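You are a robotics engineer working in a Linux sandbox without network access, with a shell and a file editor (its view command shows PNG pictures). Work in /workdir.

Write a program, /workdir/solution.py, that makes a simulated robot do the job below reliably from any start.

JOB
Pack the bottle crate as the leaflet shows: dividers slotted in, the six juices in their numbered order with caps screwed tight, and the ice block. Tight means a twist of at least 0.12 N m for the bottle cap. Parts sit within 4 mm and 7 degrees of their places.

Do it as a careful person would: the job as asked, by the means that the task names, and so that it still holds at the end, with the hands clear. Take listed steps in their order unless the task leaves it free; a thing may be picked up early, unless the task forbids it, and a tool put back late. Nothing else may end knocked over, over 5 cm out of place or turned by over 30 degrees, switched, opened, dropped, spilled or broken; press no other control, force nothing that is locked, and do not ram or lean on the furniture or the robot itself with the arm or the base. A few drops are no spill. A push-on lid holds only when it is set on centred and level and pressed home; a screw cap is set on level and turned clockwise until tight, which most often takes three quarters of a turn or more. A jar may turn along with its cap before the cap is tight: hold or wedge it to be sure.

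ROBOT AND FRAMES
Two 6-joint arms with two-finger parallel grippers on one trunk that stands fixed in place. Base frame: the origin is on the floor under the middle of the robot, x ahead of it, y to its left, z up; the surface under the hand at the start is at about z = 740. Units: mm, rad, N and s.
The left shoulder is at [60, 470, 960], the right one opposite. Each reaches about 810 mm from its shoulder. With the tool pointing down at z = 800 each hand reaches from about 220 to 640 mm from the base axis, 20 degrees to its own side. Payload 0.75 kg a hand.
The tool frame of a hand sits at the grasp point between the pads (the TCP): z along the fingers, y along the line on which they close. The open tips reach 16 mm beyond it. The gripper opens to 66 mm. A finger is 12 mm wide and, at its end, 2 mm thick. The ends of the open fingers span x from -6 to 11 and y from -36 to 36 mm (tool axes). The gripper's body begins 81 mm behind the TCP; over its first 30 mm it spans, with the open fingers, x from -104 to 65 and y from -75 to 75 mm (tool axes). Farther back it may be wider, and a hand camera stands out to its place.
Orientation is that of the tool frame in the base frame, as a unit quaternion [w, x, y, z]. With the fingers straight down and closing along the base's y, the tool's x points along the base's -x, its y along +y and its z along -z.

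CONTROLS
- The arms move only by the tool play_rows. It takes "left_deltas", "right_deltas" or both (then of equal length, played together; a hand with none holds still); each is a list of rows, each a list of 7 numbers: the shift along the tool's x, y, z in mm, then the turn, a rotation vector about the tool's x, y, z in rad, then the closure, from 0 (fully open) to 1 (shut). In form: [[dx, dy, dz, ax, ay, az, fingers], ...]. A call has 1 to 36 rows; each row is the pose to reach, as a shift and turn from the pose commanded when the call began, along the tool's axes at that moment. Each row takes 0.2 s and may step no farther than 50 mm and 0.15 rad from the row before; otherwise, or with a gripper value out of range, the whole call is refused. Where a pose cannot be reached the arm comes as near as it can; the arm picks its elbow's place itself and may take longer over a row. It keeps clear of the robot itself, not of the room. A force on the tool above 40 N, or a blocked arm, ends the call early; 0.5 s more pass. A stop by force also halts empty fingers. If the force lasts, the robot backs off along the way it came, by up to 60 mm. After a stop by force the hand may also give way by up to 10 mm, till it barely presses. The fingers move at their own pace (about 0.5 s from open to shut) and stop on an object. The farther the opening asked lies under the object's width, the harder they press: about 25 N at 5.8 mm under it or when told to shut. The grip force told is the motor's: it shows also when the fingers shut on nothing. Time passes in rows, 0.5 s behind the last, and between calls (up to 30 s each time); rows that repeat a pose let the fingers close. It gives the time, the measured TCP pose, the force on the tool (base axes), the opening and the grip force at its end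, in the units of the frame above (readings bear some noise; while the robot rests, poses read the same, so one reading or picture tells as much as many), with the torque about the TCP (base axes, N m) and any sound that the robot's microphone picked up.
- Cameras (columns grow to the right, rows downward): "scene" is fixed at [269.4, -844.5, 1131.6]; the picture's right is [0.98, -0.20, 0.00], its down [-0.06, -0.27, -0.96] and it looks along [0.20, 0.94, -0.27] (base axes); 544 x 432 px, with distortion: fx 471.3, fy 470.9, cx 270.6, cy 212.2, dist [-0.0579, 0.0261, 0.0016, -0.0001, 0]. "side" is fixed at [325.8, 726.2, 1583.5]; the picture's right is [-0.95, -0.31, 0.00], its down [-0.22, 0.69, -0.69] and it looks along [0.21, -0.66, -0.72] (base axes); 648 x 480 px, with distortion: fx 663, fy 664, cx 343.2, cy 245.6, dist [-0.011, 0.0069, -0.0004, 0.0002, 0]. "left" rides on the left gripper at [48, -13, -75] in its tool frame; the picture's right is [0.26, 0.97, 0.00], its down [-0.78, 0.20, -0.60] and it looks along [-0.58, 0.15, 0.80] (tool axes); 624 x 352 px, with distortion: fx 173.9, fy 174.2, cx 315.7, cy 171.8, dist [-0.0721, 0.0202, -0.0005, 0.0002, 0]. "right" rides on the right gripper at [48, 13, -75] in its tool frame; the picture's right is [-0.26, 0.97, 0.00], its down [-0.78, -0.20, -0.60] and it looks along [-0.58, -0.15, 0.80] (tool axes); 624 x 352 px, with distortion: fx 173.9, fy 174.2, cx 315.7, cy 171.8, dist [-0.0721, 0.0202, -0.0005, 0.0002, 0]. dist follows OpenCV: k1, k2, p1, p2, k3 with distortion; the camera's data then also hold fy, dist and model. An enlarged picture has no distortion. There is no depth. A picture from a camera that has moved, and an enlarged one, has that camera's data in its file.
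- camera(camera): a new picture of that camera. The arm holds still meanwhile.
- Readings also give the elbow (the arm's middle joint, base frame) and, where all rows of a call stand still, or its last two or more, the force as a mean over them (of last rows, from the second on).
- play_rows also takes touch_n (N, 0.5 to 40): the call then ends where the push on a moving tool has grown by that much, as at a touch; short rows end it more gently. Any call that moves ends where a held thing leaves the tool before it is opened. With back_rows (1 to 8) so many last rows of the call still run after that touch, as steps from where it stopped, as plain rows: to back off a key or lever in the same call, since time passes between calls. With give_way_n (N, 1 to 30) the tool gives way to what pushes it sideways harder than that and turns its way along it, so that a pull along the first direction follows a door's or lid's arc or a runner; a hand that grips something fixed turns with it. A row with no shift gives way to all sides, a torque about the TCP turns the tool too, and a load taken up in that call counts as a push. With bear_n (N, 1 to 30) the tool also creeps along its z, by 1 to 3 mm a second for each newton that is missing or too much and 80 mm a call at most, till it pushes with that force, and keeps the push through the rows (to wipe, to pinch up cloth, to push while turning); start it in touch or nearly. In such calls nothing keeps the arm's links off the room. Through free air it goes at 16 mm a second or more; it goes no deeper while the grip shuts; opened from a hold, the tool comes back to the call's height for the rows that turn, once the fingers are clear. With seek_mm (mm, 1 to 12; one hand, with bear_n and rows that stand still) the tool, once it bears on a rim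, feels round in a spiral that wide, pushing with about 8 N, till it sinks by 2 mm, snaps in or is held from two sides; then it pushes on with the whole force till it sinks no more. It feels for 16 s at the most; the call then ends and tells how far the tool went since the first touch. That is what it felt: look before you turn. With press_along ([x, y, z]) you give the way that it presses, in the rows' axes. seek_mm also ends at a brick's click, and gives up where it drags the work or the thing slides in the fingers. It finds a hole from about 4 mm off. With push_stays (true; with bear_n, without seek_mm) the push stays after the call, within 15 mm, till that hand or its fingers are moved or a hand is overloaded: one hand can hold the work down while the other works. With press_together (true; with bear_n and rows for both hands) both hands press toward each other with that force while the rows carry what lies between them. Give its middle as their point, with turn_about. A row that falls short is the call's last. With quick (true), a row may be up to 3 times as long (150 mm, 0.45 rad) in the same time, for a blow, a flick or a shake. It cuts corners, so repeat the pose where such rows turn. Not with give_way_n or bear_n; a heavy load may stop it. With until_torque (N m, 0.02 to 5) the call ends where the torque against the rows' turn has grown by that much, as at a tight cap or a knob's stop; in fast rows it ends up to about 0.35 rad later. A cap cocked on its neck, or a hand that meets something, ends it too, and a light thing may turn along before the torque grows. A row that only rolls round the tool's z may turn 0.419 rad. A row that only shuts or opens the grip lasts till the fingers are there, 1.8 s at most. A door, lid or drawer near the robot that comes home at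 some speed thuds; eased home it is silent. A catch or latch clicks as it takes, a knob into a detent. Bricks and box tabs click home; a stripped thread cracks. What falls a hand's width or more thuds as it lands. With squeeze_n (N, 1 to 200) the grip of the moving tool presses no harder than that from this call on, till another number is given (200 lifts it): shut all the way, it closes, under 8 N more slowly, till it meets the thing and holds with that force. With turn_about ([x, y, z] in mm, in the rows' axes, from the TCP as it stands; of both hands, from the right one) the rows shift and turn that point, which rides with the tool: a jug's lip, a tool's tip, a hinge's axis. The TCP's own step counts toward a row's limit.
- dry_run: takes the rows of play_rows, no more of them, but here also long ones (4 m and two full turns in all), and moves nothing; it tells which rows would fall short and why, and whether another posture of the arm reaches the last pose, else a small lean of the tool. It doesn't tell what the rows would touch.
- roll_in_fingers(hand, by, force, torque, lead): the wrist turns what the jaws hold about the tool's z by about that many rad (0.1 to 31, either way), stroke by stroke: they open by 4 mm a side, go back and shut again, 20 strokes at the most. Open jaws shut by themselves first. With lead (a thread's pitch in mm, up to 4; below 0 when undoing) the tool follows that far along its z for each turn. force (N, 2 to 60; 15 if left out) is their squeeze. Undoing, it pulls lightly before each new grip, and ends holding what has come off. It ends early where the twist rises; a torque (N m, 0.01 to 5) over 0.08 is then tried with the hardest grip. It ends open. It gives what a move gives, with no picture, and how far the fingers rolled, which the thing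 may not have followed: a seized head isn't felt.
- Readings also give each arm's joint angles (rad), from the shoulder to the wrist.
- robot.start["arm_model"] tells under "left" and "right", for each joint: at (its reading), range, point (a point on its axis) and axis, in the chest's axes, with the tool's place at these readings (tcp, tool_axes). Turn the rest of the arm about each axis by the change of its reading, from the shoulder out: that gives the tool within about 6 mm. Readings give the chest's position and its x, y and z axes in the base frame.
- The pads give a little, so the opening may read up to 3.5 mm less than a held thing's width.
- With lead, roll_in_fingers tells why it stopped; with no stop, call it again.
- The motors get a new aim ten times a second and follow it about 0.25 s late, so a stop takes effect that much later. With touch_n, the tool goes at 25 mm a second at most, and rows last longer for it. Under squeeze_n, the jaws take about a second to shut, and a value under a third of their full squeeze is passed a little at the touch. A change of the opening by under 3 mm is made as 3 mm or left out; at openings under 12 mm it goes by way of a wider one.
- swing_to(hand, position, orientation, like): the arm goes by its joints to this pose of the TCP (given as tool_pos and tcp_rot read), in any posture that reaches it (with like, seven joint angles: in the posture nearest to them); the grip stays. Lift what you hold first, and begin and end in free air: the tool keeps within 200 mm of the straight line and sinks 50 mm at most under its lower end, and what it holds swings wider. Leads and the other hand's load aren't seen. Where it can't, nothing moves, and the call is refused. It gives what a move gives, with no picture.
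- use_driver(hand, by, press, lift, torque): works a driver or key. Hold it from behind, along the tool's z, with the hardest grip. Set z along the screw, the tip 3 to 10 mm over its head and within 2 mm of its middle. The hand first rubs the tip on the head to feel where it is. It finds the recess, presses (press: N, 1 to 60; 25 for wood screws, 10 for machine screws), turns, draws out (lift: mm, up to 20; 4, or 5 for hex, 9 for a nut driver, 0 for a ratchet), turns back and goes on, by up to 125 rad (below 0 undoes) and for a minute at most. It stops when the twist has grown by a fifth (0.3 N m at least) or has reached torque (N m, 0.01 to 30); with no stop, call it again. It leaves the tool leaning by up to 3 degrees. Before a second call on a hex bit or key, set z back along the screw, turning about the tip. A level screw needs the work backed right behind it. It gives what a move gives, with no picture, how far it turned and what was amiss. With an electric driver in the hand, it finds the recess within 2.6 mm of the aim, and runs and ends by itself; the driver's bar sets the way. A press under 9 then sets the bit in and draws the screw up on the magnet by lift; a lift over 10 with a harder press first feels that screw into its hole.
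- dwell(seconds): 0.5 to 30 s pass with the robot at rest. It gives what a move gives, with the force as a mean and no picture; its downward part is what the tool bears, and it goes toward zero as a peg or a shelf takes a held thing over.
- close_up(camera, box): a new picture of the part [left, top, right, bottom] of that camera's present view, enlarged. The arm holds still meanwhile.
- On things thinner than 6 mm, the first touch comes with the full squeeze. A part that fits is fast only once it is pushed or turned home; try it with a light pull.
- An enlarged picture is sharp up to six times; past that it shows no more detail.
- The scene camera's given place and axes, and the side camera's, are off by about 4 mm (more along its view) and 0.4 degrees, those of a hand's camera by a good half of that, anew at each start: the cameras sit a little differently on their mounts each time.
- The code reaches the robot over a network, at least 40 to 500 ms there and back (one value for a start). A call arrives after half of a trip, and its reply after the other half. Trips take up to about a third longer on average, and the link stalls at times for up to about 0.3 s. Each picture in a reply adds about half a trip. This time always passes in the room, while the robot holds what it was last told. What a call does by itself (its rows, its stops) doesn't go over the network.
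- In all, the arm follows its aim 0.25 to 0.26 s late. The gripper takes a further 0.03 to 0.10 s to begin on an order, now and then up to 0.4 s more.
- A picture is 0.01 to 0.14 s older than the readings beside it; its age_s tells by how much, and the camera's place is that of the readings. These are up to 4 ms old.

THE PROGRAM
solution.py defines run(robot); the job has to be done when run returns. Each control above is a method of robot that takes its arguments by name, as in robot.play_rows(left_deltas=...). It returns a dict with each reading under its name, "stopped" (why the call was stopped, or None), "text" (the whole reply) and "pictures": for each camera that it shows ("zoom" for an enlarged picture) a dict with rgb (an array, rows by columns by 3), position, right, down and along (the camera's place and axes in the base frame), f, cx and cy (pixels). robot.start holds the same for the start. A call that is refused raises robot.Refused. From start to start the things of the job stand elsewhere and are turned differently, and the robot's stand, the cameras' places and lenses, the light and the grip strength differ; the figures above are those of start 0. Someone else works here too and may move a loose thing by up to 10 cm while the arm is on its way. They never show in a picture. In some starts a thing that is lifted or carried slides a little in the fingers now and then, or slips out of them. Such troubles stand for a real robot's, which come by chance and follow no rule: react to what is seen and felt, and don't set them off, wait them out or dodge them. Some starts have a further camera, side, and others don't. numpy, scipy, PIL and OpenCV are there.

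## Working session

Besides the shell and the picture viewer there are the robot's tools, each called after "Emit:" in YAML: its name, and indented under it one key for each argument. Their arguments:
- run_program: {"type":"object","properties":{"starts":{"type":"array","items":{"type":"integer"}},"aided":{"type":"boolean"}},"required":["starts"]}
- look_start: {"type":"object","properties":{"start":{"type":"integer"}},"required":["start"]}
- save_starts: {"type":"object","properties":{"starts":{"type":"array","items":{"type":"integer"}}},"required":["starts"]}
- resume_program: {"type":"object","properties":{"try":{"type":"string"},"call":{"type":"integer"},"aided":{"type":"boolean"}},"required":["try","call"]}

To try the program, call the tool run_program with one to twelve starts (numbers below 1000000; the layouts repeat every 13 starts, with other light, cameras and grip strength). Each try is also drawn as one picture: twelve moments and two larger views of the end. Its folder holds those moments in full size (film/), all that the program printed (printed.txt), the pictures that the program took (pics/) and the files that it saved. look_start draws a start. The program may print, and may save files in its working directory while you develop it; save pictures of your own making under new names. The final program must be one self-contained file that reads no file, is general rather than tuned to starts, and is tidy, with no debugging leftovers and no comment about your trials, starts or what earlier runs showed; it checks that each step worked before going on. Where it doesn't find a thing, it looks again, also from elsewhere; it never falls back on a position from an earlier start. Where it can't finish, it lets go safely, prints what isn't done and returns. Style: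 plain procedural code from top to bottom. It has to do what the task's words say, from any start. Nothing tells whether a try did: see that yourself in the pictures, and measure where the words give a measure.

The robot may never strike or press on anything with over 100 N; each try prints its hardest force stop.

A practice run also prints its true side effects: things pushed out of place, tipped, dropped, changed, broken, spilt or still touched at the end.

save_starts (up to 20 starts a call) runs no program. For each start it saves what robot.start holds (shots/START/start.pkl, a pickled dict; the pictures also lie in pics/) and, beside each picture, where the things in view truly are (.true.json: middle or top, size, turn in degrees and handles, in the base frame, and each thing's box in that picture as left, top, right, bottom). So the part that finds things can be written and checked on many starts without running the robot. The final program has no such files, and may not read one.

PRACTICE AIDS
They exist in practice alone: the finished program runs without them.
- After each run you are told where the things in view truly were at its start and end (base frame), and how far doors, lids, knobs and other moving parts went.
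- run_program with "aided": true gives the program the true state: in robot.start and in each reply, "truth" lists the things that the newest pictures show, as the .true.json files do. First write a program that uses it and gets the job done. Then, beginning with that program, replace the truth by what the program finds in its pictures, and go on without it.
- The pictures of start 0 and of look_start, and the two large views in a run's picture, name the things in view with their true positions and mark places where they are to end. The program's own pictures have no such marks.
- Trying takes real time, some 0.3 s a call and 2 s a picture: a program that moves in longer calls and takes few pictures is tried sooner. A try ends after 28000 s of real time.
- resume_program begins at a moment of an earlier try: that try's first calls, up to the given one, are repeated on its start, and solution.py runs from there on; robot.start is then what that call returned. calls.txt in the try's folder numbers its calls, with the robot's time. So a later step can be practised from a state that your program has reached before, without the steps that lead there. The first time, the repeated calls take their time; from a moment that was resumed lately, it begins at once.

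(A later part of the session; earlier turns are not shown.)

```bash
cd /workdir; cat src/p7_find.py src/p8_survey.py src/pa_look.py
```

```text
# ---------------------------------------------------------------- finding things
# Colours are hue (degrees), saturation and brightness, all relative to the grey of the table.

COLOURS = {"bottle 1": (72, 150, 0.22, 1, 0.4, 9), "bottle 2": (41, 62, 0.4, 1, 0.75, 9), "bottle 3": (14, 31, 0.5, 1, 0.85, 9),
           "bottle 4": (-22, 9, 0.35, 1, 0.4, 9), "bottle 5": (245, 300, 0.22, 1, 0.3, 9), "bottle 6": (30, 72, 0.055, 0.32, 0.7, 9),
           "ice": (198, 230, 0.36, 1, 0.6, 9), "cap": (-40, 320, 0, 0.42, 0, 0.6), "rack": (14, 36, 0.38, 0.9, 0.2, 0.72),
           "crate": (24, 43, 0.25, 0.85, 0.35, 9)}
BOTTLES = [f"bottle {n}" for n in CELLS]
CAPS = [f"cap {n}" for n in CELLS]


def ring(radius, heights, n=8):
    return np.array([(radius * math.cos(a), radius * math.sin(a), z) for z in heights for a in np.arange(n) * 2 * PI / n])


# Where a thing's colour is to be seen, where it is not, how far off its best vote may lie, and the turns to try.
PROBES = {"bottle": (np.vstack([ring(16, (12, 34), 6), ring(20, (94,))]), ring(46, (0,)), 12, np.arange(0, 90, 15)),
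          "cap": (np.vstack([ring(11, (6, 15), 6), ring(0, (15,), 1)]), ring(33, (0, 16)), 8, [0]),
          "ice": (np.vstack([ring(4, (12, 45, 78), 3), ring(28, (20, 70))]), ring(95, (0,)), 40, np.arange(0, 180, 7.5)),
          "rack": (np.vstack([ring(40, (25, 55)), ring(15, (40,), 4)]), ring(115, (0,), 12), 40, np.arange(0, 360, 7.5)),
          "crate": (np.vstack([ring(50, (10, 60)), ring(75, (35,))]), ring(160, (0,), 12), 70, np.arange(0, 180, 6))}
SURE = {"bottle": 0.33, "ice": 0.5, "rack": 0.5, "cap": 0.6}
RACK_PARTS = [("rack", np.eye(4))] + [(name.split()[0], shift(0, y, 6)) for name, y in RACK_SLOTS.items()]


def table_grid(middle=(510, 20), half=(310, 540), step=6):
    x, y = np.meshgrid(*(np.arange(m - h, m + h + 1, step, dtype=np.float32) for m, h in zip(middle, half)), indexing="ij")
    return np.c_[x.ravel(), y.ravel(), np.full(x.size, TABLE)]


def colours(view):
    """Hue, saturation and brightness of each pixel; brightness is -1 where a hand hides the view."""
    if "colours" not in view:
        h, w = view["rgb"].shape[:2]
        rays = np.dstack([*((g - c) / view["f"] for g, c in zip(np.meshgrid(np.arange(2, w, 5), np.arange(2, h, 5)), view["c"])),
                          np.ones((len(range(2, h, 5)), len(range(2, w, 5))))])
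        covered = np.any([hidden(400 * rays.reshape(-1, 3), np.zeros(3), T, blocks, -1.0) for T, blocks in view["hands"]], axis=0)
        covered = cv2.resize(covered.reshape(rays.shape[:2]).astype(np.uint8), (w, h), interpolation=cv2.INTER_NEAREST) > 0
        soft = cv2.GaussianBlur(view["rgb"], (0, 0), 1.2).astype(np.float32) + 1
        u, Y = pixels(view, table_grid((440, 0), (220, 380), 8))
        x, y = u[in_frame(view, u, Y)].T.astype(int)
        table = soft[y, x][~covered[y, x]]
        if len(table) > 100:
            tint = table.min(1) / table.max(1)
            arms[view["hand"]]["grey"] = np.median(table[(tint >= np.quantile(tint, 0.4)) & (tint <= np.quantile(tint, 0.95))], 0)
        hsv = cv2.cvtColor(soft / arms[view["hand"]].get("grey", np.float32([140, 132, 120])), cv2.COLOR_RGB2HSV)
        hsv[..., 0] = (hsv[..., 0] + 40) % 360 - 40
        hsv[covered, 2] = -1
        view["colours"] = hsv
    return view["colours"]


def colour_votes(views, name, grid, points):
    """For each place of the grid, the share of the points round it that shows the thing's colour."""
    limits = np.array(COLOURS.get(name, COLOURS["cap"]), np.float32)
    hits, seen = np.zeros((2, len(grid)))
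    for view in views:
        hsv = colours(view)
        found = np.pad((1 + cv2.inRange(hsv, limits[::2], limits[1::2]) // 255) * (hsv[..., 2] >= 0), 1)[grid_pixels(view, grid, points)]
        hits += np.count_nonzero(found == 2, axis=1)
        seen += np.count_nonzero(found, axis=1)
    return hits / (seen + 0.4 * len(points))


def likely_places(views, name, grid, count, taken=()):
    """The places on the table that have most of the thing's colour, with their votes."""
    inside, outside, radius, _ = PROBES[name.split()[0]]
    votes = colour_votes(views, name, grid, inside)
    grid, votes = grid[votes > 0.12], votes[votes > 0.12]
    if not len(grid):
        return []
    votes -= 0.7 * colour_votes(views, name, grid, outside)
    for thing in taken:
        blocks = SOLIDS[thing["kind"]]
        votes[(np.abs(apply(inv(thing["T"]), grid)[:, :2]) < blocks[:, 1, :2].max(0) + 6).all(1)] = 0
    places = []
    while len(places) < count and votes.max() > 0.1:
        best = votes.argmax()
        places.append((grid[best], votes[best]))
        votes[np.linalg.norm(grid - grid[best], axis=1) < max(25, radius)] = 0
    return places


def views_of(views, T, most=4):
    """Copies of the nearest views that show this place."""
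    P = apply(T, ring(20, (0, 60)))
    shown = [(unhidden(view, P, []).mean() / norm(view["T"][:3, 3] - T[:3, 3]), i) for i, view in enumerate(views)]
    for view in views:
        gradients(view)
    return [dict(views[i]) for share, i in sorted(shown, reverse=True)[:most] if share > 0]


def candidates(views, name, grid, count):
    """Things fitted to the likeliest places, the best first."""
    kind, found, others = name.split()[0], [], others_than(name)
    _, _, radius, yaws = PROBES[kind]
    parts = RACK_PARTS if kind == "rack" else None
    for view in views:
        edge_maps(view, 2)
    for place, vote in likely_places(views, name, grid, count, others):
        near = views_of(views, shift(*place))
        for T in sweep(near, new_thing(name, kind, shift(*place)), radius, np.radians(yaws), others, 3.0, keep=2, parts=parts):
            thing = new_thing(name, kind, T)
            if parts:
                thing["edges"] = np.vstack([(SHARP_EDGES[k].reshape(-1, 2, 3) + [offset[:3, 3], (0, 0, 0)]).reshape(-1, 6) for k, offset in parts])
            fit([dict(view) for view in near], [thing], others + [dict(kind=k, T=T @ offset) for k, offset in (parts or [])[1:]], (6, 5, 4, 3, 2.5, 2.5))
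            thing.pop("edges", None)
            found.append(dict(thing, vote=vote, merit=thing["score"] ** 2 * min(1, thing["count"] / 100) ** 0.3 * vote ** 0.5))
        if kind != "cap" and max(thing["merit"] for thing in found) > SURE[kind]:
            break
    return sorted(found, key=lambda thing: -thing["merit"])


# ---------------------------------------------------------------- the first look round

STATIONS = ((360, 90, -0.3, 0.0), (610, 90, -0.5, 0.45), (610, 330, -0.1, 0.3), (360, 330, 0.0, 0.0))


def survey_views(turn=0.0):
    """Pictures of the whole table, from four stations on each side."""
    views = []
    for hand, s in SIDE.items():
        for x, y, heading, lean in STATIONS:
            travel(hand, within_reach(hand, looking_at(hand, (x, y * s, TABLE), heading * s + turn, lean, 400)))
            if "measured_mount" not in arms[hand]:
                measure_mount(hand)
            views.append(zoom(hand, (123, 0, 507, 216)))
    return views


def level(T, z=TABLE):
    return upright(T[0, 3], T[1, 3], z, yaw_of(T))


def first_sight_of_crate(views):
    for place, _ in likely_places(views, "crate", table_grid(), 4):
        for view in views_of(views, shift(*place), 3):
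            sighting = search_crate(view, shift(*place), 70, np.radians(PROBES["crate"][3]))
            if sighting and sighting["score"] > 0.75:
                return sighting
    return None


def calibration_poses(hand, crate, count=5):
    """Poses high over the table that show the crate, with joint angles as unlike as can be."""
    middle = apply(crate, (0, 0, 45))
    outward = math.atan2(*(middle - SHOULDER[hand])[1::-1])
    poses = [looking_at(hand, middle, outward + turn, lean, distance, roll) for distance in (290, 350) for turn in (0, -0.5, 0.5)
             for lean in (0.0, 0.25, 0.5, 0.75) for roll in (0, -0.7, 0.7, -1.4, 1.4)]
    found = [(T, inverse(hand, T, REACH - 8)) for T in poses]
    found = [(T, q) for T, q in found if q is not None and q[4] > 0.45 and (coarse_arm(hand, q) @ (0, 0, 1, -1)).min() > TABLE + 165]
    chosen = found[:1]
    while len(chosen) < min(count, len(found)):
        chosen.append(max(found, key=lambda item: min(norm((item[1] - q) * (2, 1, 1, 1.5, 1, 0.6)) for _, q in chosen)))
    return [T for T, _ in sorted(chosen, key=lambda item: item[1][5])]


def calibrate_on_crate(first):
    """Show the crate to each hand from several sides and work out where the arms truly are."""
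    sightings, views = [first], []
    crate = calibrate(sightings)
    for hand in SIDE:
        for T in calibration_poses(hand, crate):
            travel(hand, T)
            known = sum(s["hand"] == hand for s in sightings)
            views.append(zoom_on(hand, corners(dict(kind="crate", T=crate)), 12 if known > 1 else 40))
            sighting = search_crate(views[-1], crate, 15 if known > 1 else 60, np.radians([-6, -3, 0, 3, 6]))
            if sighting:
                sightings.append(sighting)
                crate = calibrate(sightings)
        travel(hand, resting_pose(hand))
    for view in views:
        refresh(view)
    sightings = [s for s in (sight_crate(view, [crate, crate @ upright(0, 0, 0, PI)]) for view in views) if s]
    if any(sum(s["hand"] == hand for s in sightings) < 3 for hand in SIDE):
        raise Trouble("the crate was not seen well enough")
    world["crate"] = new_thing("crate", "crate", calibrate(sightings))
    trace("sightings", [(s["hand"][0], round(s["score"], 2), round(float(s["misfit"]), 1)) for s in sightings], [arms[h]["offset"] * 1000 for h in SIDE])  #DBG


def find_dividers(views):
    for name, y in RACK_SLOTS.items():
        world[name] = new_thing(name, name.split()[0], world["rack"]["T"] @ shift(0, y, 6))
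    fit(views_of(views, world["rack"]["T"]), [world[name] for name in RACK_SLOTS], others_than(), (4, 3, 2.5))
    for name, y in RACK_SLOTS.items():
        world[name].update(base="rack", seat=shift((inv(world["rack"]["T"]) @ world[name]["T"])[0, 3], y, 6))


def find_all(views):
    """Enter into the world whatever is missing from it and can be seen."""
    for name in BOTTLES[:5] + ["ice", "rack"] + BOTTLES[5:]:
        if name not in world:
            found = candidates(views, name, table_grid(), 6)
            if found and found[0]["merit"] > 0.55 * SURE[found[0]["kind"]]:
                world[name] = found[0]
                if name == "rack":
                    find_dividers(views)
    missing = [name for name in CAPS if name not in world]
    for cap in candidates(views, "cap", table_grid(), 12) if missing else []:
        if missing and cap["merit"] > 0.6 * SURE["cap"] and gap_to_things(moved_balls(cap["T"], np.array([[0, 0, 8.0, 0]])), others_than()) > 8:
            name = missing.pop(0)
            world[name] = dict(cap, name=name)
    return [name for name in BOTTLES + CAPS + ["ice", "rack"] if name not in world]


def look_round():
    views = survey_views()
    first = first_sight_of_crate(views) or first_sight_of_crate(survey_views(0.5))
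    if not first:
        raise Trouble("the crate was not found")
    calibrate_on_crate(first)
    for view in views:
        refresh(view)
    for turn in (0.5, -0.5, None):
        missing = find_all(views)
        if not missing or turn is None:
            break
        views = survey_views(turn)
    if missing:
        raise Trouble("not found: " + ", ".join(missing))
    link["views"] = views  #DBG
    world["rack"]["home"] = world["rack"]["T"]


# ---------------------------------------------------------------- looking closely
# A close look places things as the looking hand sees them, so that hand's own errors drop out.

NEARLY_STANDING = (6, 6, 3, 0.01, 0.01, 0.1)
GOOD = {"crate": 0.6, "rack": 0.45, "long": 0.5, "short": 0.5, "bottle": 0.5, "cap": 0.6, "ice": 0.6}


class Moved(Trouble):
    """A thing is not where it was last seen."""


class Dropped(Moved):
    """A thing has left the fingers."""


def put_down(name, T):
    """Note a thing's pose; what sits in it or on it goes along."""
    world[name]["T"] = T
    for other in world.values():
        if other.get("base") == name:
            put_down(other["name"], T @ other["seat"])


def best_fit(views, thing, guesses, others, schedules=((12, 9, 6, 4, 3, 2.5), (5, 4, 3, 2.5))):
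    """The best of the fits from several guesses; the views stay as they are."""
    best = None
    for T in guesses:
        for reaches in schedules:
            trial = dict(thing, T=T)
            fit([dict(view) for view in views], [trial], others, reaches)
            if best is None or trial["score"] > best["score"]:
                best = trial
            if best["score"] > 0.93:
                return best
    return best


def fixed_view(hand, points, margin):
    view = dict(zoom_on(hand, points, margin), slack=FIXED)
    gradients(view)
    return view


def held_things():
    for hand, arm in arms.items():
        if arm["held"]:
            world[arm["held"]]["T"] = tool(hand) @ inv(arm["grip"])
    return [world[arm["held"]] for arm in arms.values() if arm["held"]]


def in_the_way(name):
    return others_than(name) + held_things()


def refind(view, name, radius=10.0):
    """A standing thing near its last place, as this view shows it; None if it is not there."""
    thing, others = dict(world[name], slack=NEARLY_STANDING), in_the_way(name)
    thing["T"] = level(thing["T"], thing["T"][2, 3])
    turns = [0] if thing["kind"] == "cap" else [-6, 0, 6] if thing["kind"] == "bottle" else [-3, 0, 3]
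    guesses = sweep([view], thing, radius, np.radians(turns), others, 1.0, 3, 2)
    found = best_fit([view], thing, [thing["T"]] + guesses, others)
    if name != "crate" or found["score"] < 0.85 or found["count"] < 100:  #DBG
        trace("refind", name, view["hand"], found["T"], found["score"], found["count"], "moved", found["T"][:3, 3] - thing["T"][:3, 3], truth_error(found))  #DBG
        show("refind " + name, [view], [found], others)  #DBG
    if found["score"] < GOOD[thing["kind"]]:
        return None
    return found if name == "crate" else dict(found, T=level(found["T"], found["T"][2, 3]))


def look_at(hand, name):
    """Check from where the hand is that the thing still stands in its place."""
    found = refind(fixed_view(hand, corners(world[name]), 18), name)
    if found:
        put_down(name, found["T"])
    return found is not None


def view_poses(hand, point, distances, leans):
    """Free poses from which the hand's camera sees the point."""
    outward = math.atan2(*(point - SHOULDER[hand])[1::-1])
    things, fingers = in_the_way(None), finger_balls(OPENING)
    for distance in distances:
        for lean in leans:
            for turn in (0, -0.4, 0.4, -0.8, 0.8, -1.2, 1.2):
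                T = looking_at(hand, point, outward + turn, lean, distance)
                q = inverse(hand, T, REACH - 5)
                if q is not None and q[4] > 0.35 and clearance(hand, q, fingers, things) > 25 and arm_balls(hand, q, fingers)[:, 2].min() > TABLE + 110:
                    yield T, q


def sight_of(hand, q, points):
    """The share of the points that the hand's camera would see at these joint angles."""
    T = camera_pose(hand, q)
    view = dict(rgb=np.empty((216, 384, 0)), f=174.0, c=np.array([192.0, 172.0]), T=T,
                hands=[(inv(arms[hand]["mount"]), finger_blocks(OPENING)), hand_blocks(OTHER[hand], T)])
    return unhidden(view, points, in_the_way(None)).mean()


def watch(hand, points):
    """Bring this hand to where it sees the points from the side while the other hand works there."""
    busy = coarse_arm(OTHER[hand], joints(OTHER[hand]))
    busy = np.vstack([busy, busy - (0, 0, 70, 0), np.append(apply(tool(OTHER[hand]), (0, 0, -115)), 125)])

    def worth(q):
        return sight_of(hand, q, points) - 2 * (gap_between_arms(coarse_arm(hand, q), busy) < 25)

    if width(hand) < OPENING - 3:
        set_fingers(hand, OPENING)
    ranked = sorted(((worth(q), T) for T, q in view_poses(hand, points.mean(0), (290, 350), (1.05, 0.85))), key=lambda item: -item[0])
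    near = norm(camera_pose(hand, joints(hand))[:3, 3] - points.mean(0)) < 400 and tilt_of(tool(hand)) < PI - 0.7
    if near and worth(joints(hand)) > 0.75 * max([0.1] + [share for share, _ in ranked[:1]]):
        return True
    for share, T in ranked[:4]:
        path = share > 0 and find_way(hand, joints(hand), T, finger_balls(OPENING), in_the_way(None))
        if path and all(gap_between_arms(coarse_arm(hand, q), busy) > 10 for q in path[1:]):
            travel(hand, T, polite=False)
            return True
    return False


def look_into_crate(hand, points):
    """This hand's view of the points and the crate and, where it can be had, the other hand's."""
    watched = watch(OTHER[hand], points)
    views = [fixed_view(hand, np.vstack([points, corners(world["crate"])[1::2]]), 10)]
    own = refind(views[0], "crate")
    if own:
        put_down("crate", own["T"])
    if watched:
        side = fixed_view(OTHER[hand], np.vstack([points, corners(world["crate"])]), 10)
        seen = refind(side, "crate")
        if seen:
            views.append(dict(side, T=world["crate"]["T"] @ inv(seen["T"]) @ side["T"], slack=(2, 2, 2, 0.005, 0.005, 0.005)))
    if not own and len(views) < 2:
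        raise Moved("crate")
    return views


def fit_held(hand, views):
    """The held thing as the views show it, allowing for some sliding in the fingers."""
    held, hold = dict(world[arms[hand]["held"]], slack=LOOSE), views[0]["T"] @ inv(arms[hand]["mount"])
    slips = [(0, 0, 0, 0, 0, 0), (0, 0, 5, 0, 0, 0), (0, 0, -5, 0, 0, 0), (4, 0, 0, 0, 0, 0), (-4, 0, 0, 0, 0, 0), (0, 0, 0, 0, 0.09, 0), (0, 0, 0, 0, -0.09, 0)]
    guesses = [hold @ nudge(inv(arms[hand]["grip"]), np.array(step), np.array([FINGER_X, 0, PAD])) for step in slips]
    free = best_fit(views, held, guesses, others_than())
    if held["kind"] != "cap":
        return free
    untilted = best_fit(views, dict(held, slack=(2, 2, 2, 0.001, 0.001, 0.01)), guesses[:5], others_than())
    return free if free["score"] > untilted["score"] + 0.15 else untilted


def fit_standing(views, name, turns=(0.0,)):
    """A bottle that stands on the crate's floor, as the views show it."""
    seat = level(world[name]["seat"], FLOOR)
    guesses = [world["crate"]["T"] @ seat @ upright(0, 0, 0, turn) for turn in turns]
    return best_fit(views, dict(world[name], slack=(2, 2, 0.5, 0.01, 0.01, 0.1)), guesses, in_the_way(name), ((6, 5, 4, 3, 2.5),))


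def refine_together(views, things):
    """Fit the things and the crate to all views at once; notes where the crate is."""
    crate = dict(world["crate"], slack=NEARLY_STANDING)
    fit(views, [crate] + things, in_the_way(None), (4, 3, 2.5, 2.5))
    put_down("crate", crate["T"])
    show("fit " + things[0]["name"], views, [crate] + things, in_the_way(None))  #DBG


def measure_held(hand, over_crate=False, bottle=None):
    """See how the thing sits in the fingers and where the crate, and a bottle in it, lie under it."""
    arm = arms[hand]
    if width(hand) < 0.5 * THICKNESS[world[arm["held"]]["kind"]] - 1:
        raise Dropped(arm["held"])
    points = apply(held_things()[0]["T"], THING_BALLS[held_things()[0]["kind"]][::3, :3])
    if bottle:
        points = np.vstack([points, apply(world[bottle]["T"], NECK_TOP[::2, :3])])
    views = look_into_crate(hand, points) if over_crate else [fixed_view(hand, points, 10)]
    things = [fit_held(hand, views)] + ([fit_standing(views, bottle)] if bottle else [])
    if over_crate:
        refine_together(views, things)
    held, hold = things[0], views[0]["T"] @ inv(arm["mount"])
    trace("held", held["name"], [round(t["score"], 2) for t in things], len(views), "in hand", (inv(hold) @ held["T"] @ arm["grip"])[:3, 3],  #DBG
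          rotvec(inv(hold) @ held["T"] @ arm["grip"]) / DEG, *[truth_error(t) for t in things])  #DBG
    if held["score"] < 0.8 * GOOD[held["kind"]]:
        keep("held", (views, things, in_the_way(None), hold))  #DBG
        return False
    arm["grip"] = inv(held["T"]) @ hold
    if bottle and things[1]["score"] > 0.8 * GOOD["bottle"]:
        world[bottle].update(T=things[1]["T"], seat=inv(world["crate"]["T"]) @ things[1]["T"])
    return True
```

```bash
cd /workdir; cat src/pb_grip.py src/pc_hands.py
```

```text
# ---------------------------------------------------------------- choosing grips
# A grip is the tool's pose in the thing's frame. The fingers come at it "askew" only where
# the arm can't do better; the thing then turns to fit as they shut.

THICKNESS = {"bottle": 27.0, "cap": 33.0, "ice": 22.0, "long": 4.0, "short": 4.0, "crate": 8.0, "rack": 17.0}
SPARE = {"bottle": 22.0, "cap": 16.0, "ice": 20.0, "long": 16.0, "short": 16.0, "crate": 18.0, "rack": 12.0}
BACK_OFF = 65.0
LIFT = 30.0
LEANS = np.radians([0, 12, 24, 35, 45, 54])


def pinch(point, heading, lean, aside=FINGER_X):
    return tool_at(point, heading, lean) @ shift(-aside, 0, -PAD)


def new_grip(kind, T, cost, askew=None):
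    return dict(T=T, approach=T if askew is None else askew, cost=cost, opening=THICKNESS[kind] + SPARE[kind] if askew is None else OPENING)


def edge_grips(kind, frame, places, z):
    """Grips on the top edge of a plate that stands along the frame's x."""
    return [new_grip(kind, frame @ pinch((x, 0, z - 2 * lean), heading, s * lean), lean + lean ** 2 + abs(x) / 150 + 0.3 * (s < 0))
            for x in places for heading in (0, PI) for lean in LEANS for s in ((1, -1) if lean else (1,))]


def round_grips(kind, z, rise, aside):
    return [new_grip(kind, pinch((0, 0, z + rise * lean), heading, lean, aside + (FINGER_X - aside) * (lean > 0)), lean + lean ** 2)
            for heading in np.radians(np.arange(0, 360, 15)) for lean in LEANS]


GRIPS = {"bottle": round_grips("bottle", 115.5, 1.0, FINGER_X), "cap": round_grips("cap", 10.0, 1.0, 1.2),
         "long": edge_grips("long", np.eye(4), (0, -50, 50), 48), "short": edge_grips("short", np.eye(4), (0, -28, 28), 48),
         "ice": edge_grips("ice", np.eye(4), (0, -20, 20), 79),
         "crate": [grip for frame, places in ((shift(0, -58, 0), (-72, -16, 40)), (shift(0, 58, 0), (-72, -16, 40)),
                                              (upright(-102, 0, 0, PI / 2), (-28, 28)), (upright(102, 0, 0, PI / 2), (-25, 0, 25)))
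                   for grip in edge_grips("crate", frame, places, 52)],
         "rack": [grip for y in (-36, 36) for grip in edge_grips("rack", shift(0, y, 0), (0, -30, 30), 16)]}
GRIPS["ice"] += [new_grip("ice", pinch((x, 0, 74), heading, lean), 1 + lean + 2 * abs(skew), pinch((x, 0, 74), heading + skew, lean))
                 for x in (0, -20, 20) for heading in (0, PI) for lean in LEANS[2:] for skew in np.radians([-40, -27, -14, 14, 27, 40])]


def lean_of(T):
    return PI - tilt_of(T)


def raised(T, height):
    return shift(0, 0, height) @ T


def backed(T, distance=BACK_OFF):
    return T @ shift(0, 0, -distance)


def strain(hand, poses):
    """How awkward these tool poses are for the arm; None if it can't take one of them."""
    worst = 0.0
    for T in poses:
        q = inverse(hand, T, REACH - 3)
        if q is None:
            return None
        worst = max(worst, max(0.75 - q[2], 0) + max(0.6 - q[4], 0) + 0.1 * abs(q[5]) + 0.5 * max(abs(q[5]) - 2.2, 0) + 0.1 * abs(q[3]))
    return worst


def coming_to(hand, T, opening, back=BACK_OFF):
    """Balls that cover the arm while it comes to T along its fingers."""
    fingers = finger_balls(opening)
    return np.vstack([arm_balls(hand, inverse(hand, backed(T, d), np.inf), fingers) for d in (0, 8, 20, back)])


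def is_loose(thing):
    return thing["kind"] in ("cap", "bottle", "ice") and not thing.get("base") and not thing.get("waiting")


def obstacles(balls, things, gap):
    """The things that the balls come too near, the tall ones first; None if one of them can't be set aside."""
    near = sorted((thing for thing in things if gap_to_things(balls, [thing], gap) < gap), key=lambda thing: -HEIGHT[thing["kind"]])
    return [thing["name"] for thing in near] if all(map(is_loose, near)) else None


def crowding(balls, things):
    """The cost of the narrowest gap round the balls, and the things to be set aside first; None if there is no room."""
    near = obstacles(balls, things, 2.5)
    if near is None or gap_to_room(balls) < 2.5:
        return None
    gap = min(gap_to_things(balls, [thing for thing in things if thing["name"] not in near], 8.0), gap_to_room(balls))
    return 0.06 * (8 - gap) + 0.03 * max(15 - gap_to_clutter(balls), 0) + 2.0 * len(near), near


def best_first(options, examine):
    """Options in the order of their cost, where examine adds a cost that is slow to tell, or None to drop one."""
    heap = [(option["cost"], i, False) for i, option in enumerate(options)]
    heapq.heapify(heap)
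    while heap:
        cost, i, examined = heapq.heappop(heap)
        extra = None if examined else examine(options[i])
        if examined:
            yield dict(options[i], cost=cost)
        elif extra is not None:
            heapq.heappush(heap, (cost + extra, i, True))


def plan_move(name, goals, rise, max_lean=1.0, max_drop=0.0, hands=SIDE):
    """Hand, grip and goal for taking a thing to one of the goals from so high above it; None if there are none."""
    thing, others, options, starts = world[name], others_than(name), [], {}
    kind = thing["kind"]
    for hand in hands:
        for i, grip in enumerate(GRIPS[kind]):
            T = thing["T"] @ grip["approach"]
            first = strain(hand, (T, backed(T), raised(T, LIFT))) if lean_of(grip["T"]) <= max_lean else None
            for goal in goals if first is not None else ():
                G = goal @ grip["T"]
                second = strain(hand, (G, raised(G, rise), backed(G, 45)))
                if second is not None:
                    turn = abs(wrap(yaw_of(goal) - yaw_of(thing["T"])))
                    options.append(dict(name=name, hand=hand, grip=grip, key=(hand, i), goal=goal, cost=grip["cost"] + first + second + 0.05 * turn))

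    def examine(option):
        hand, grip = option["hand"], option["grip"]
        if option["key"] not in starts:
            balls = coming_to(hand, thing["T"] @ grip["approach"], grip["opening"])
            starts[option["key"]] = balls, crowding(balls, others + [dict(thing, waiting=True)])
        balls, first = starts[option["key"]]
        for drop in np.arange(0, max_drop + 1, 3.0) if first else ():
            at_goal = coming_to(hand, raised(option["goal"] @ grip["T"], drop), THICKNESS[kind] + (6 if drop else 10), 45)
            second = crowding(at_goal, others)
            if second:
                option.update(drop=drop, obstacles=first[1] + second[1], balls=np.vstack([balls, at_goal]))
                return first[0] + second[0] + 0.02 * drop
        return None

    for option in itertools.islice(best_first(options, examine), 12):
        hand, grip = option["hand"], option["grip"]
        lifted = inverse(hand, raised(thing["T"] @ grip["approach"], LIFT))
        if find_way(hand, lifted, raised(option["goal"] @ grip["T"], rise), loaded_fingers(THICKNESS[kind], kind, grip["T"]),
                    others_than(name, *option["obstacles"])):
            trace("plan", name, hand, "lean", lean_of(grip["T"]) / DEG, "cost", option["cost"], "drop", option["drop"], option["goal"], option["obstacles"])  #DBG
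            return option
    return None


# ---------------------------------------------------------------- picking up and setting down

def approach(hand, name, grip):
    """Bring the open fingers round a thing, by a last look at it."""
    before = world[name]["T"]
    if width(hand) < OPENING - 3:
        set_fingers(hand, OPENING)
    travel(hand, backed(before @ grip["approach"]))
    if not look_at(hand, name):
        raise Moved(name)
    T = world[name]["T"]
    turn = yaw_of(before) if world[name]["kind"] in ("bottle", "cap") else yaw_of(T)
    anchor = apply(grip["approach"], (0, 0, PAD))
    goal = pose(rot_z(turn), apply(T, anchor) - rot_z(turn) @ anchor) @ grip["approach"]
    arms[hand]["closure"] = 1 - grip["opening"] / OPENING
    slide(hand, backed(goal, 0.6 * BACK_OFF), 12)
    if slide(hand, goal, 12) or norm(tool(hand)[:3, 3] - goal[:3, 3]) > 5:
        raise Trouble(f"the fingers met something at the {name}")
    settle(hand, goal, 1.0, 2)
    trace("at grip", name, (inv(goal) @ tool(hand))[:3, 3], rotvec(inv(goal) @ tool(hand)) / DEG)  #DBG


def take_hold(hand, name, thickness):
    opening = set_fingers(hand, 0)
    trace("shut", name, opening, link["now"][hand + "_grip_force"])  #DBG
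    if not max(thickness - 5, 0.4) < opening < thickness + 6:
        raise Moved(name)


def pick(plan):
    hand, name, grip = plan["hand"], plan["name"], plan["grip"]
    approach(hand, name, grip)
    thing = world[name]
    held = inv(thing["T"]) @ tool(hand) @ inv(grip["approach"]) @ grip["T"]
    take_hold(hand, name, THICKNESS[thing["kind"]])
    thing.pop("base", None)
    arms[hand].update(held=name, grip=held @ shift(0, -(held[:3, 3] @ held[:3, 1]), 0))
    carry(hand, within_reach(hand, raised(tool(hand), LIFT)), 10)


def carry(hand, goal, step):
    stopped = slide(hand, goal, step)
    if stopped:
        raise Trouble(f"the {arms[hand]['held']} was held up: {stopped}")


def tool_for(hand, T):
    return T @ arms[hand]["grip"]


def let_go(hand, spare):
    """Open the fingers and draw the hand back."""
    name = arms[hand]["held"]
    held_things()
    arms[hand].update(held=None, grip=None)
    set_fingers(hand, width(hand) + spare)
    slide(hand, within_reach(hand, backed(tool(hand), 45)), 15)
    return name


def set_down(hand, goal):
    """Stand what the hand holds on the table."""
    travel(hand, tool_for(hand, raised(goal, 25)))
    measure_held(hand)
    carry(hand, tool_for(hand, raised(goal, 8)), 12)
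    carry(hand, tool_for(hand, raised(goal, -2)), 4)
    trace("set down", arms[hand]["held"], held_things()[0]["T"])  #DBG
    name = let_go(hand, 16)
    put_down(name, level(world[name]["T"]))


def reach_to(hand, point):
    return norm((np.asarray(point) - SHOULDER[hand])[:2])


def nearest_hand(point):
    return min(SIDE, key=lambda hand: reach_to(hand, point))


def seat_places(crate, kind):
    if kind in SEATS:
        return [apply(crate, seat[:3, 3]) for seat in SEATS[kind]]
    return [apply(crate, (x, y, 0)) for x, y in CELLS.values()]


def users_of(name, crate):
    """The hands that can put this thing into a crate in that pose."""
    places = seat_places(crate, world[name]["kind"])
    if name in BOTTLES:
        place = places[BOTTLES.index(name)]
        return [hand for hand in SIDE if reach_to(hand, place) < 640 or hand == nearest_hand(place)]
    return [min(SIDE, key=lambda hand: sum(reach_to(hand, p) for p in places))]


def with_room(name, planner, crate):
    """The planner's plan for a thing, once all that is in its way has been set aside."""
    world[name]["waiting"] = True
    try:
        for _ in range(8):
            plan = planner()
            if plan is None or not plan["obstacles"]:
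                return plan
            first = plan["obstacles"][0]
            set_aside(first, users_of(first, crate), crate, plan["balls"])
        return None
    finally:
        world[name]["waiting"] = False


def set_aside(name, users, crate, keep_clear=np.zeros((0, 4))):
    """Move a thing to a free spot, away from the crate's place, where one of these hands can take it from straight above."""
    thing, others = world[name], others_than(name) + [dict(name="place", kind="crate", T=crate)]
    radius = {"cap": 48, "bottle": 52, "ice": 74}[thing["kind"]]
    spots = []
    for spot in table_grid((430, 0), (180, 460), 20):
        reach = min(reach_to(hand, spot) for hand in users)
        if 270 < reach < 565 and spot[0] > PLATFORM[0] + radius + 15 and norm(spot - thing["T"][:3, 3]) > 40:
            spots.append(dict(spot=spot, cost=norm(spot - thing["T"][:3, 3]) / 400 + max(reach - 510, 0) / 100))

    def examine(option):
        column = np.array([(*option["spot"][:2], TABLE + z, 0) for z in (8, 60, HEIGHT[thing["kind"]]) if z <= HEIGHT[thing["kind"]]])
        gap = min(gap_to_things(column, others, 200), gap_to_clutter(column), gap_between_arms(column, keep_clear) if len(keep_clear) else 200)
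        return None if gap < radius else max(radius + 25 - gap, 0) / 100

    def planner():
        best = None
        for tried, option in enumerate(itertools.islice(best_first(spots, examine), 40)):
            plan = plan_move(name, [upright(*option["spot"], yaw_of(thing["T"]) + turn) for turn in np.radians(np.arange(0, 360, 45))], 25)
            best = plan if plan and (best is None or len(plan["obstacles"]) < len(best["obstacles"])) else best
            if best and (not best["obstacles"] or tried > 3):
                break
        return best

    plan = with_room(name, planner, crate)
    if plan is None:
        raise Trouble(f"there is no spot for the {name}")
    pick(plan)
    set_down(plan["hand"], plan["goal"])


# ---------------------------------------------------------------- sliding the crate and the rack

def swept(name, goal):
    """Balls that cover a thing, and what it holds, on its way to the goal."""
    start = world[name]["T"]
    balls = np.vstack([moved_balls(inv(start) @ thing["T"], THING_BALLS[thing["kind"]][::2])
                       for thing in world.values() if name in (thing["name"], thing.get("base"))])
    n = int(max(norm(goal[:3, 3] - start[:3, 3]) / 25, angle_between(start, goal) / 0.2)) + 1
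    return np.vstack([moved_balls(between(start, goal, (i + 1) / n), balls) for i in range(n)])


def around(name):
    return [thing for thing in others_than(name) if thing.get("base") != name]


def tilted(grip, angle):
    """A grip tipped over the edge that it pinches."""
    along = cross(grip[:3, 1], np.array([0, 0, 1.0]))
    return nudge(grip, np.r_[0, 0, 0, angle * along], apply(grip, (0, 0, PAD)))


def plan_slide(name, handle, goal):
    """How to slide a thing to the goal by a grip on the handle, which is the thing itself or stands in it."""
    start, options, body = world[name]["T"], [], swept(name, goal)
    kind, offset = world[handle]["kind"], inv(start) @ world[handle]["T"]
    tilts = np.radians([0, -6, 6] + ([-12, 12, -18, 18, -24, 24] if name == "rack" else []))
    for hand in SIDE:
        for grip in GRIPS[kind]:
            ends = [next((a for a in tilts if strain(hand, (T @ tilted(grip["T"], a), backed(T @ tilted(grip["T"], a)))) is not None), None)
                    for T in (start @ offset, goal @ offset)]
            if None not in ends:
                poses = [between(start, goal, f) @ offset @ tilted(grip["T"], ends[0] + f * (ends[1] - ends[0])) for f in np.linspace(0, 1, 9)]
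                effort = strain(hand, poses)
                if effort is not None and np.abs(np.diff([inverse(hand, T) for T in poses], axis=0)).max() < 1:
                    lever = norm(apply(offset @ grip["T"], (0, 0, PAD))[:2])
                    options.append(dict(hand=hand, name=name, handle=handle, goal=goal, poses=poses, cost=grip["cost"] + effort + lever / 200 + 5 * np.abs(ends).sum(),
                                        grip=dict(grip, approach=tilted(grip["T"], ends[0]), opening=grip["opening"] + 20 * abs(ends[0]))))

    def examine(option):
        hand, fingers = option["hand"], finger_balls(option["grip"]["opening"])
        own = [thing for thing in world.values() if name in (thing["name"], thing.get("base"))]
        room = crowding(coming_to(hand, option["poses"][0], option["grip"]["opening"]), own)
        balls = np.vstack([arm_balls(hand, inverse(hand, T), fingers) for T in option["poses"] + [backed(option["poses"][i], 50) for i in (0, -1)]])
        near = obstacles(np.vstack([balls, body]), around(name), 9)
        option.update(obstacles=near, balls=np.vstack([balls, body]))
        return None if room is None or near is None or gap_to_room(balls) < 8 else room[0] + 1.5 * len(near)

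    return next(best_first(options, examine), None)


def slide_thing(plan):
    hand, name, handle = plan["hand"], plan["name"], plan["handle"]
    trace("slide", name, handle, hand, plan["goal"], "lean", lean_of(plan["poses"][0]) / DEG, lean_of(plan["poses"][-1]) / DEG)  #DBG
    make_room(hand, [inverse(hand, T) for T in plan["poses"]])
    approach(hand, handle, plan["grip"])
    take_hold(hand, handle, THICKNESS[world[handle]["kind"]])
    error = shift(*(tool(hand)[:3, 3] - plan["poses"][0][:3, 3]))
    poses = [tool(hand)] + [within_reach(hand, error @ T) for T in plan["poses"][1:]]
    path = joint_path(hand, joints(hand), [(A, B, yaw_of(B @ inv(A))) for A, B in zip(poses, poses[1:])], 12.0)
    stopped = follow(hand, path) if path else "out of reach"
    trace("slid", stopped, (inv(poses[-1]) @ tool(hand))[:3, 3], width(hand))  #DBG
    set_fingers(hand, plan["grip"]["opening"])
    slide(hand, within_reach(hand, backed(tool(hand))), 15)
    put_down(name, plan["goal"])
    set_fingers(hand, OPENING)
    if not look_at(hand, name):
        raise Moved(name)
```

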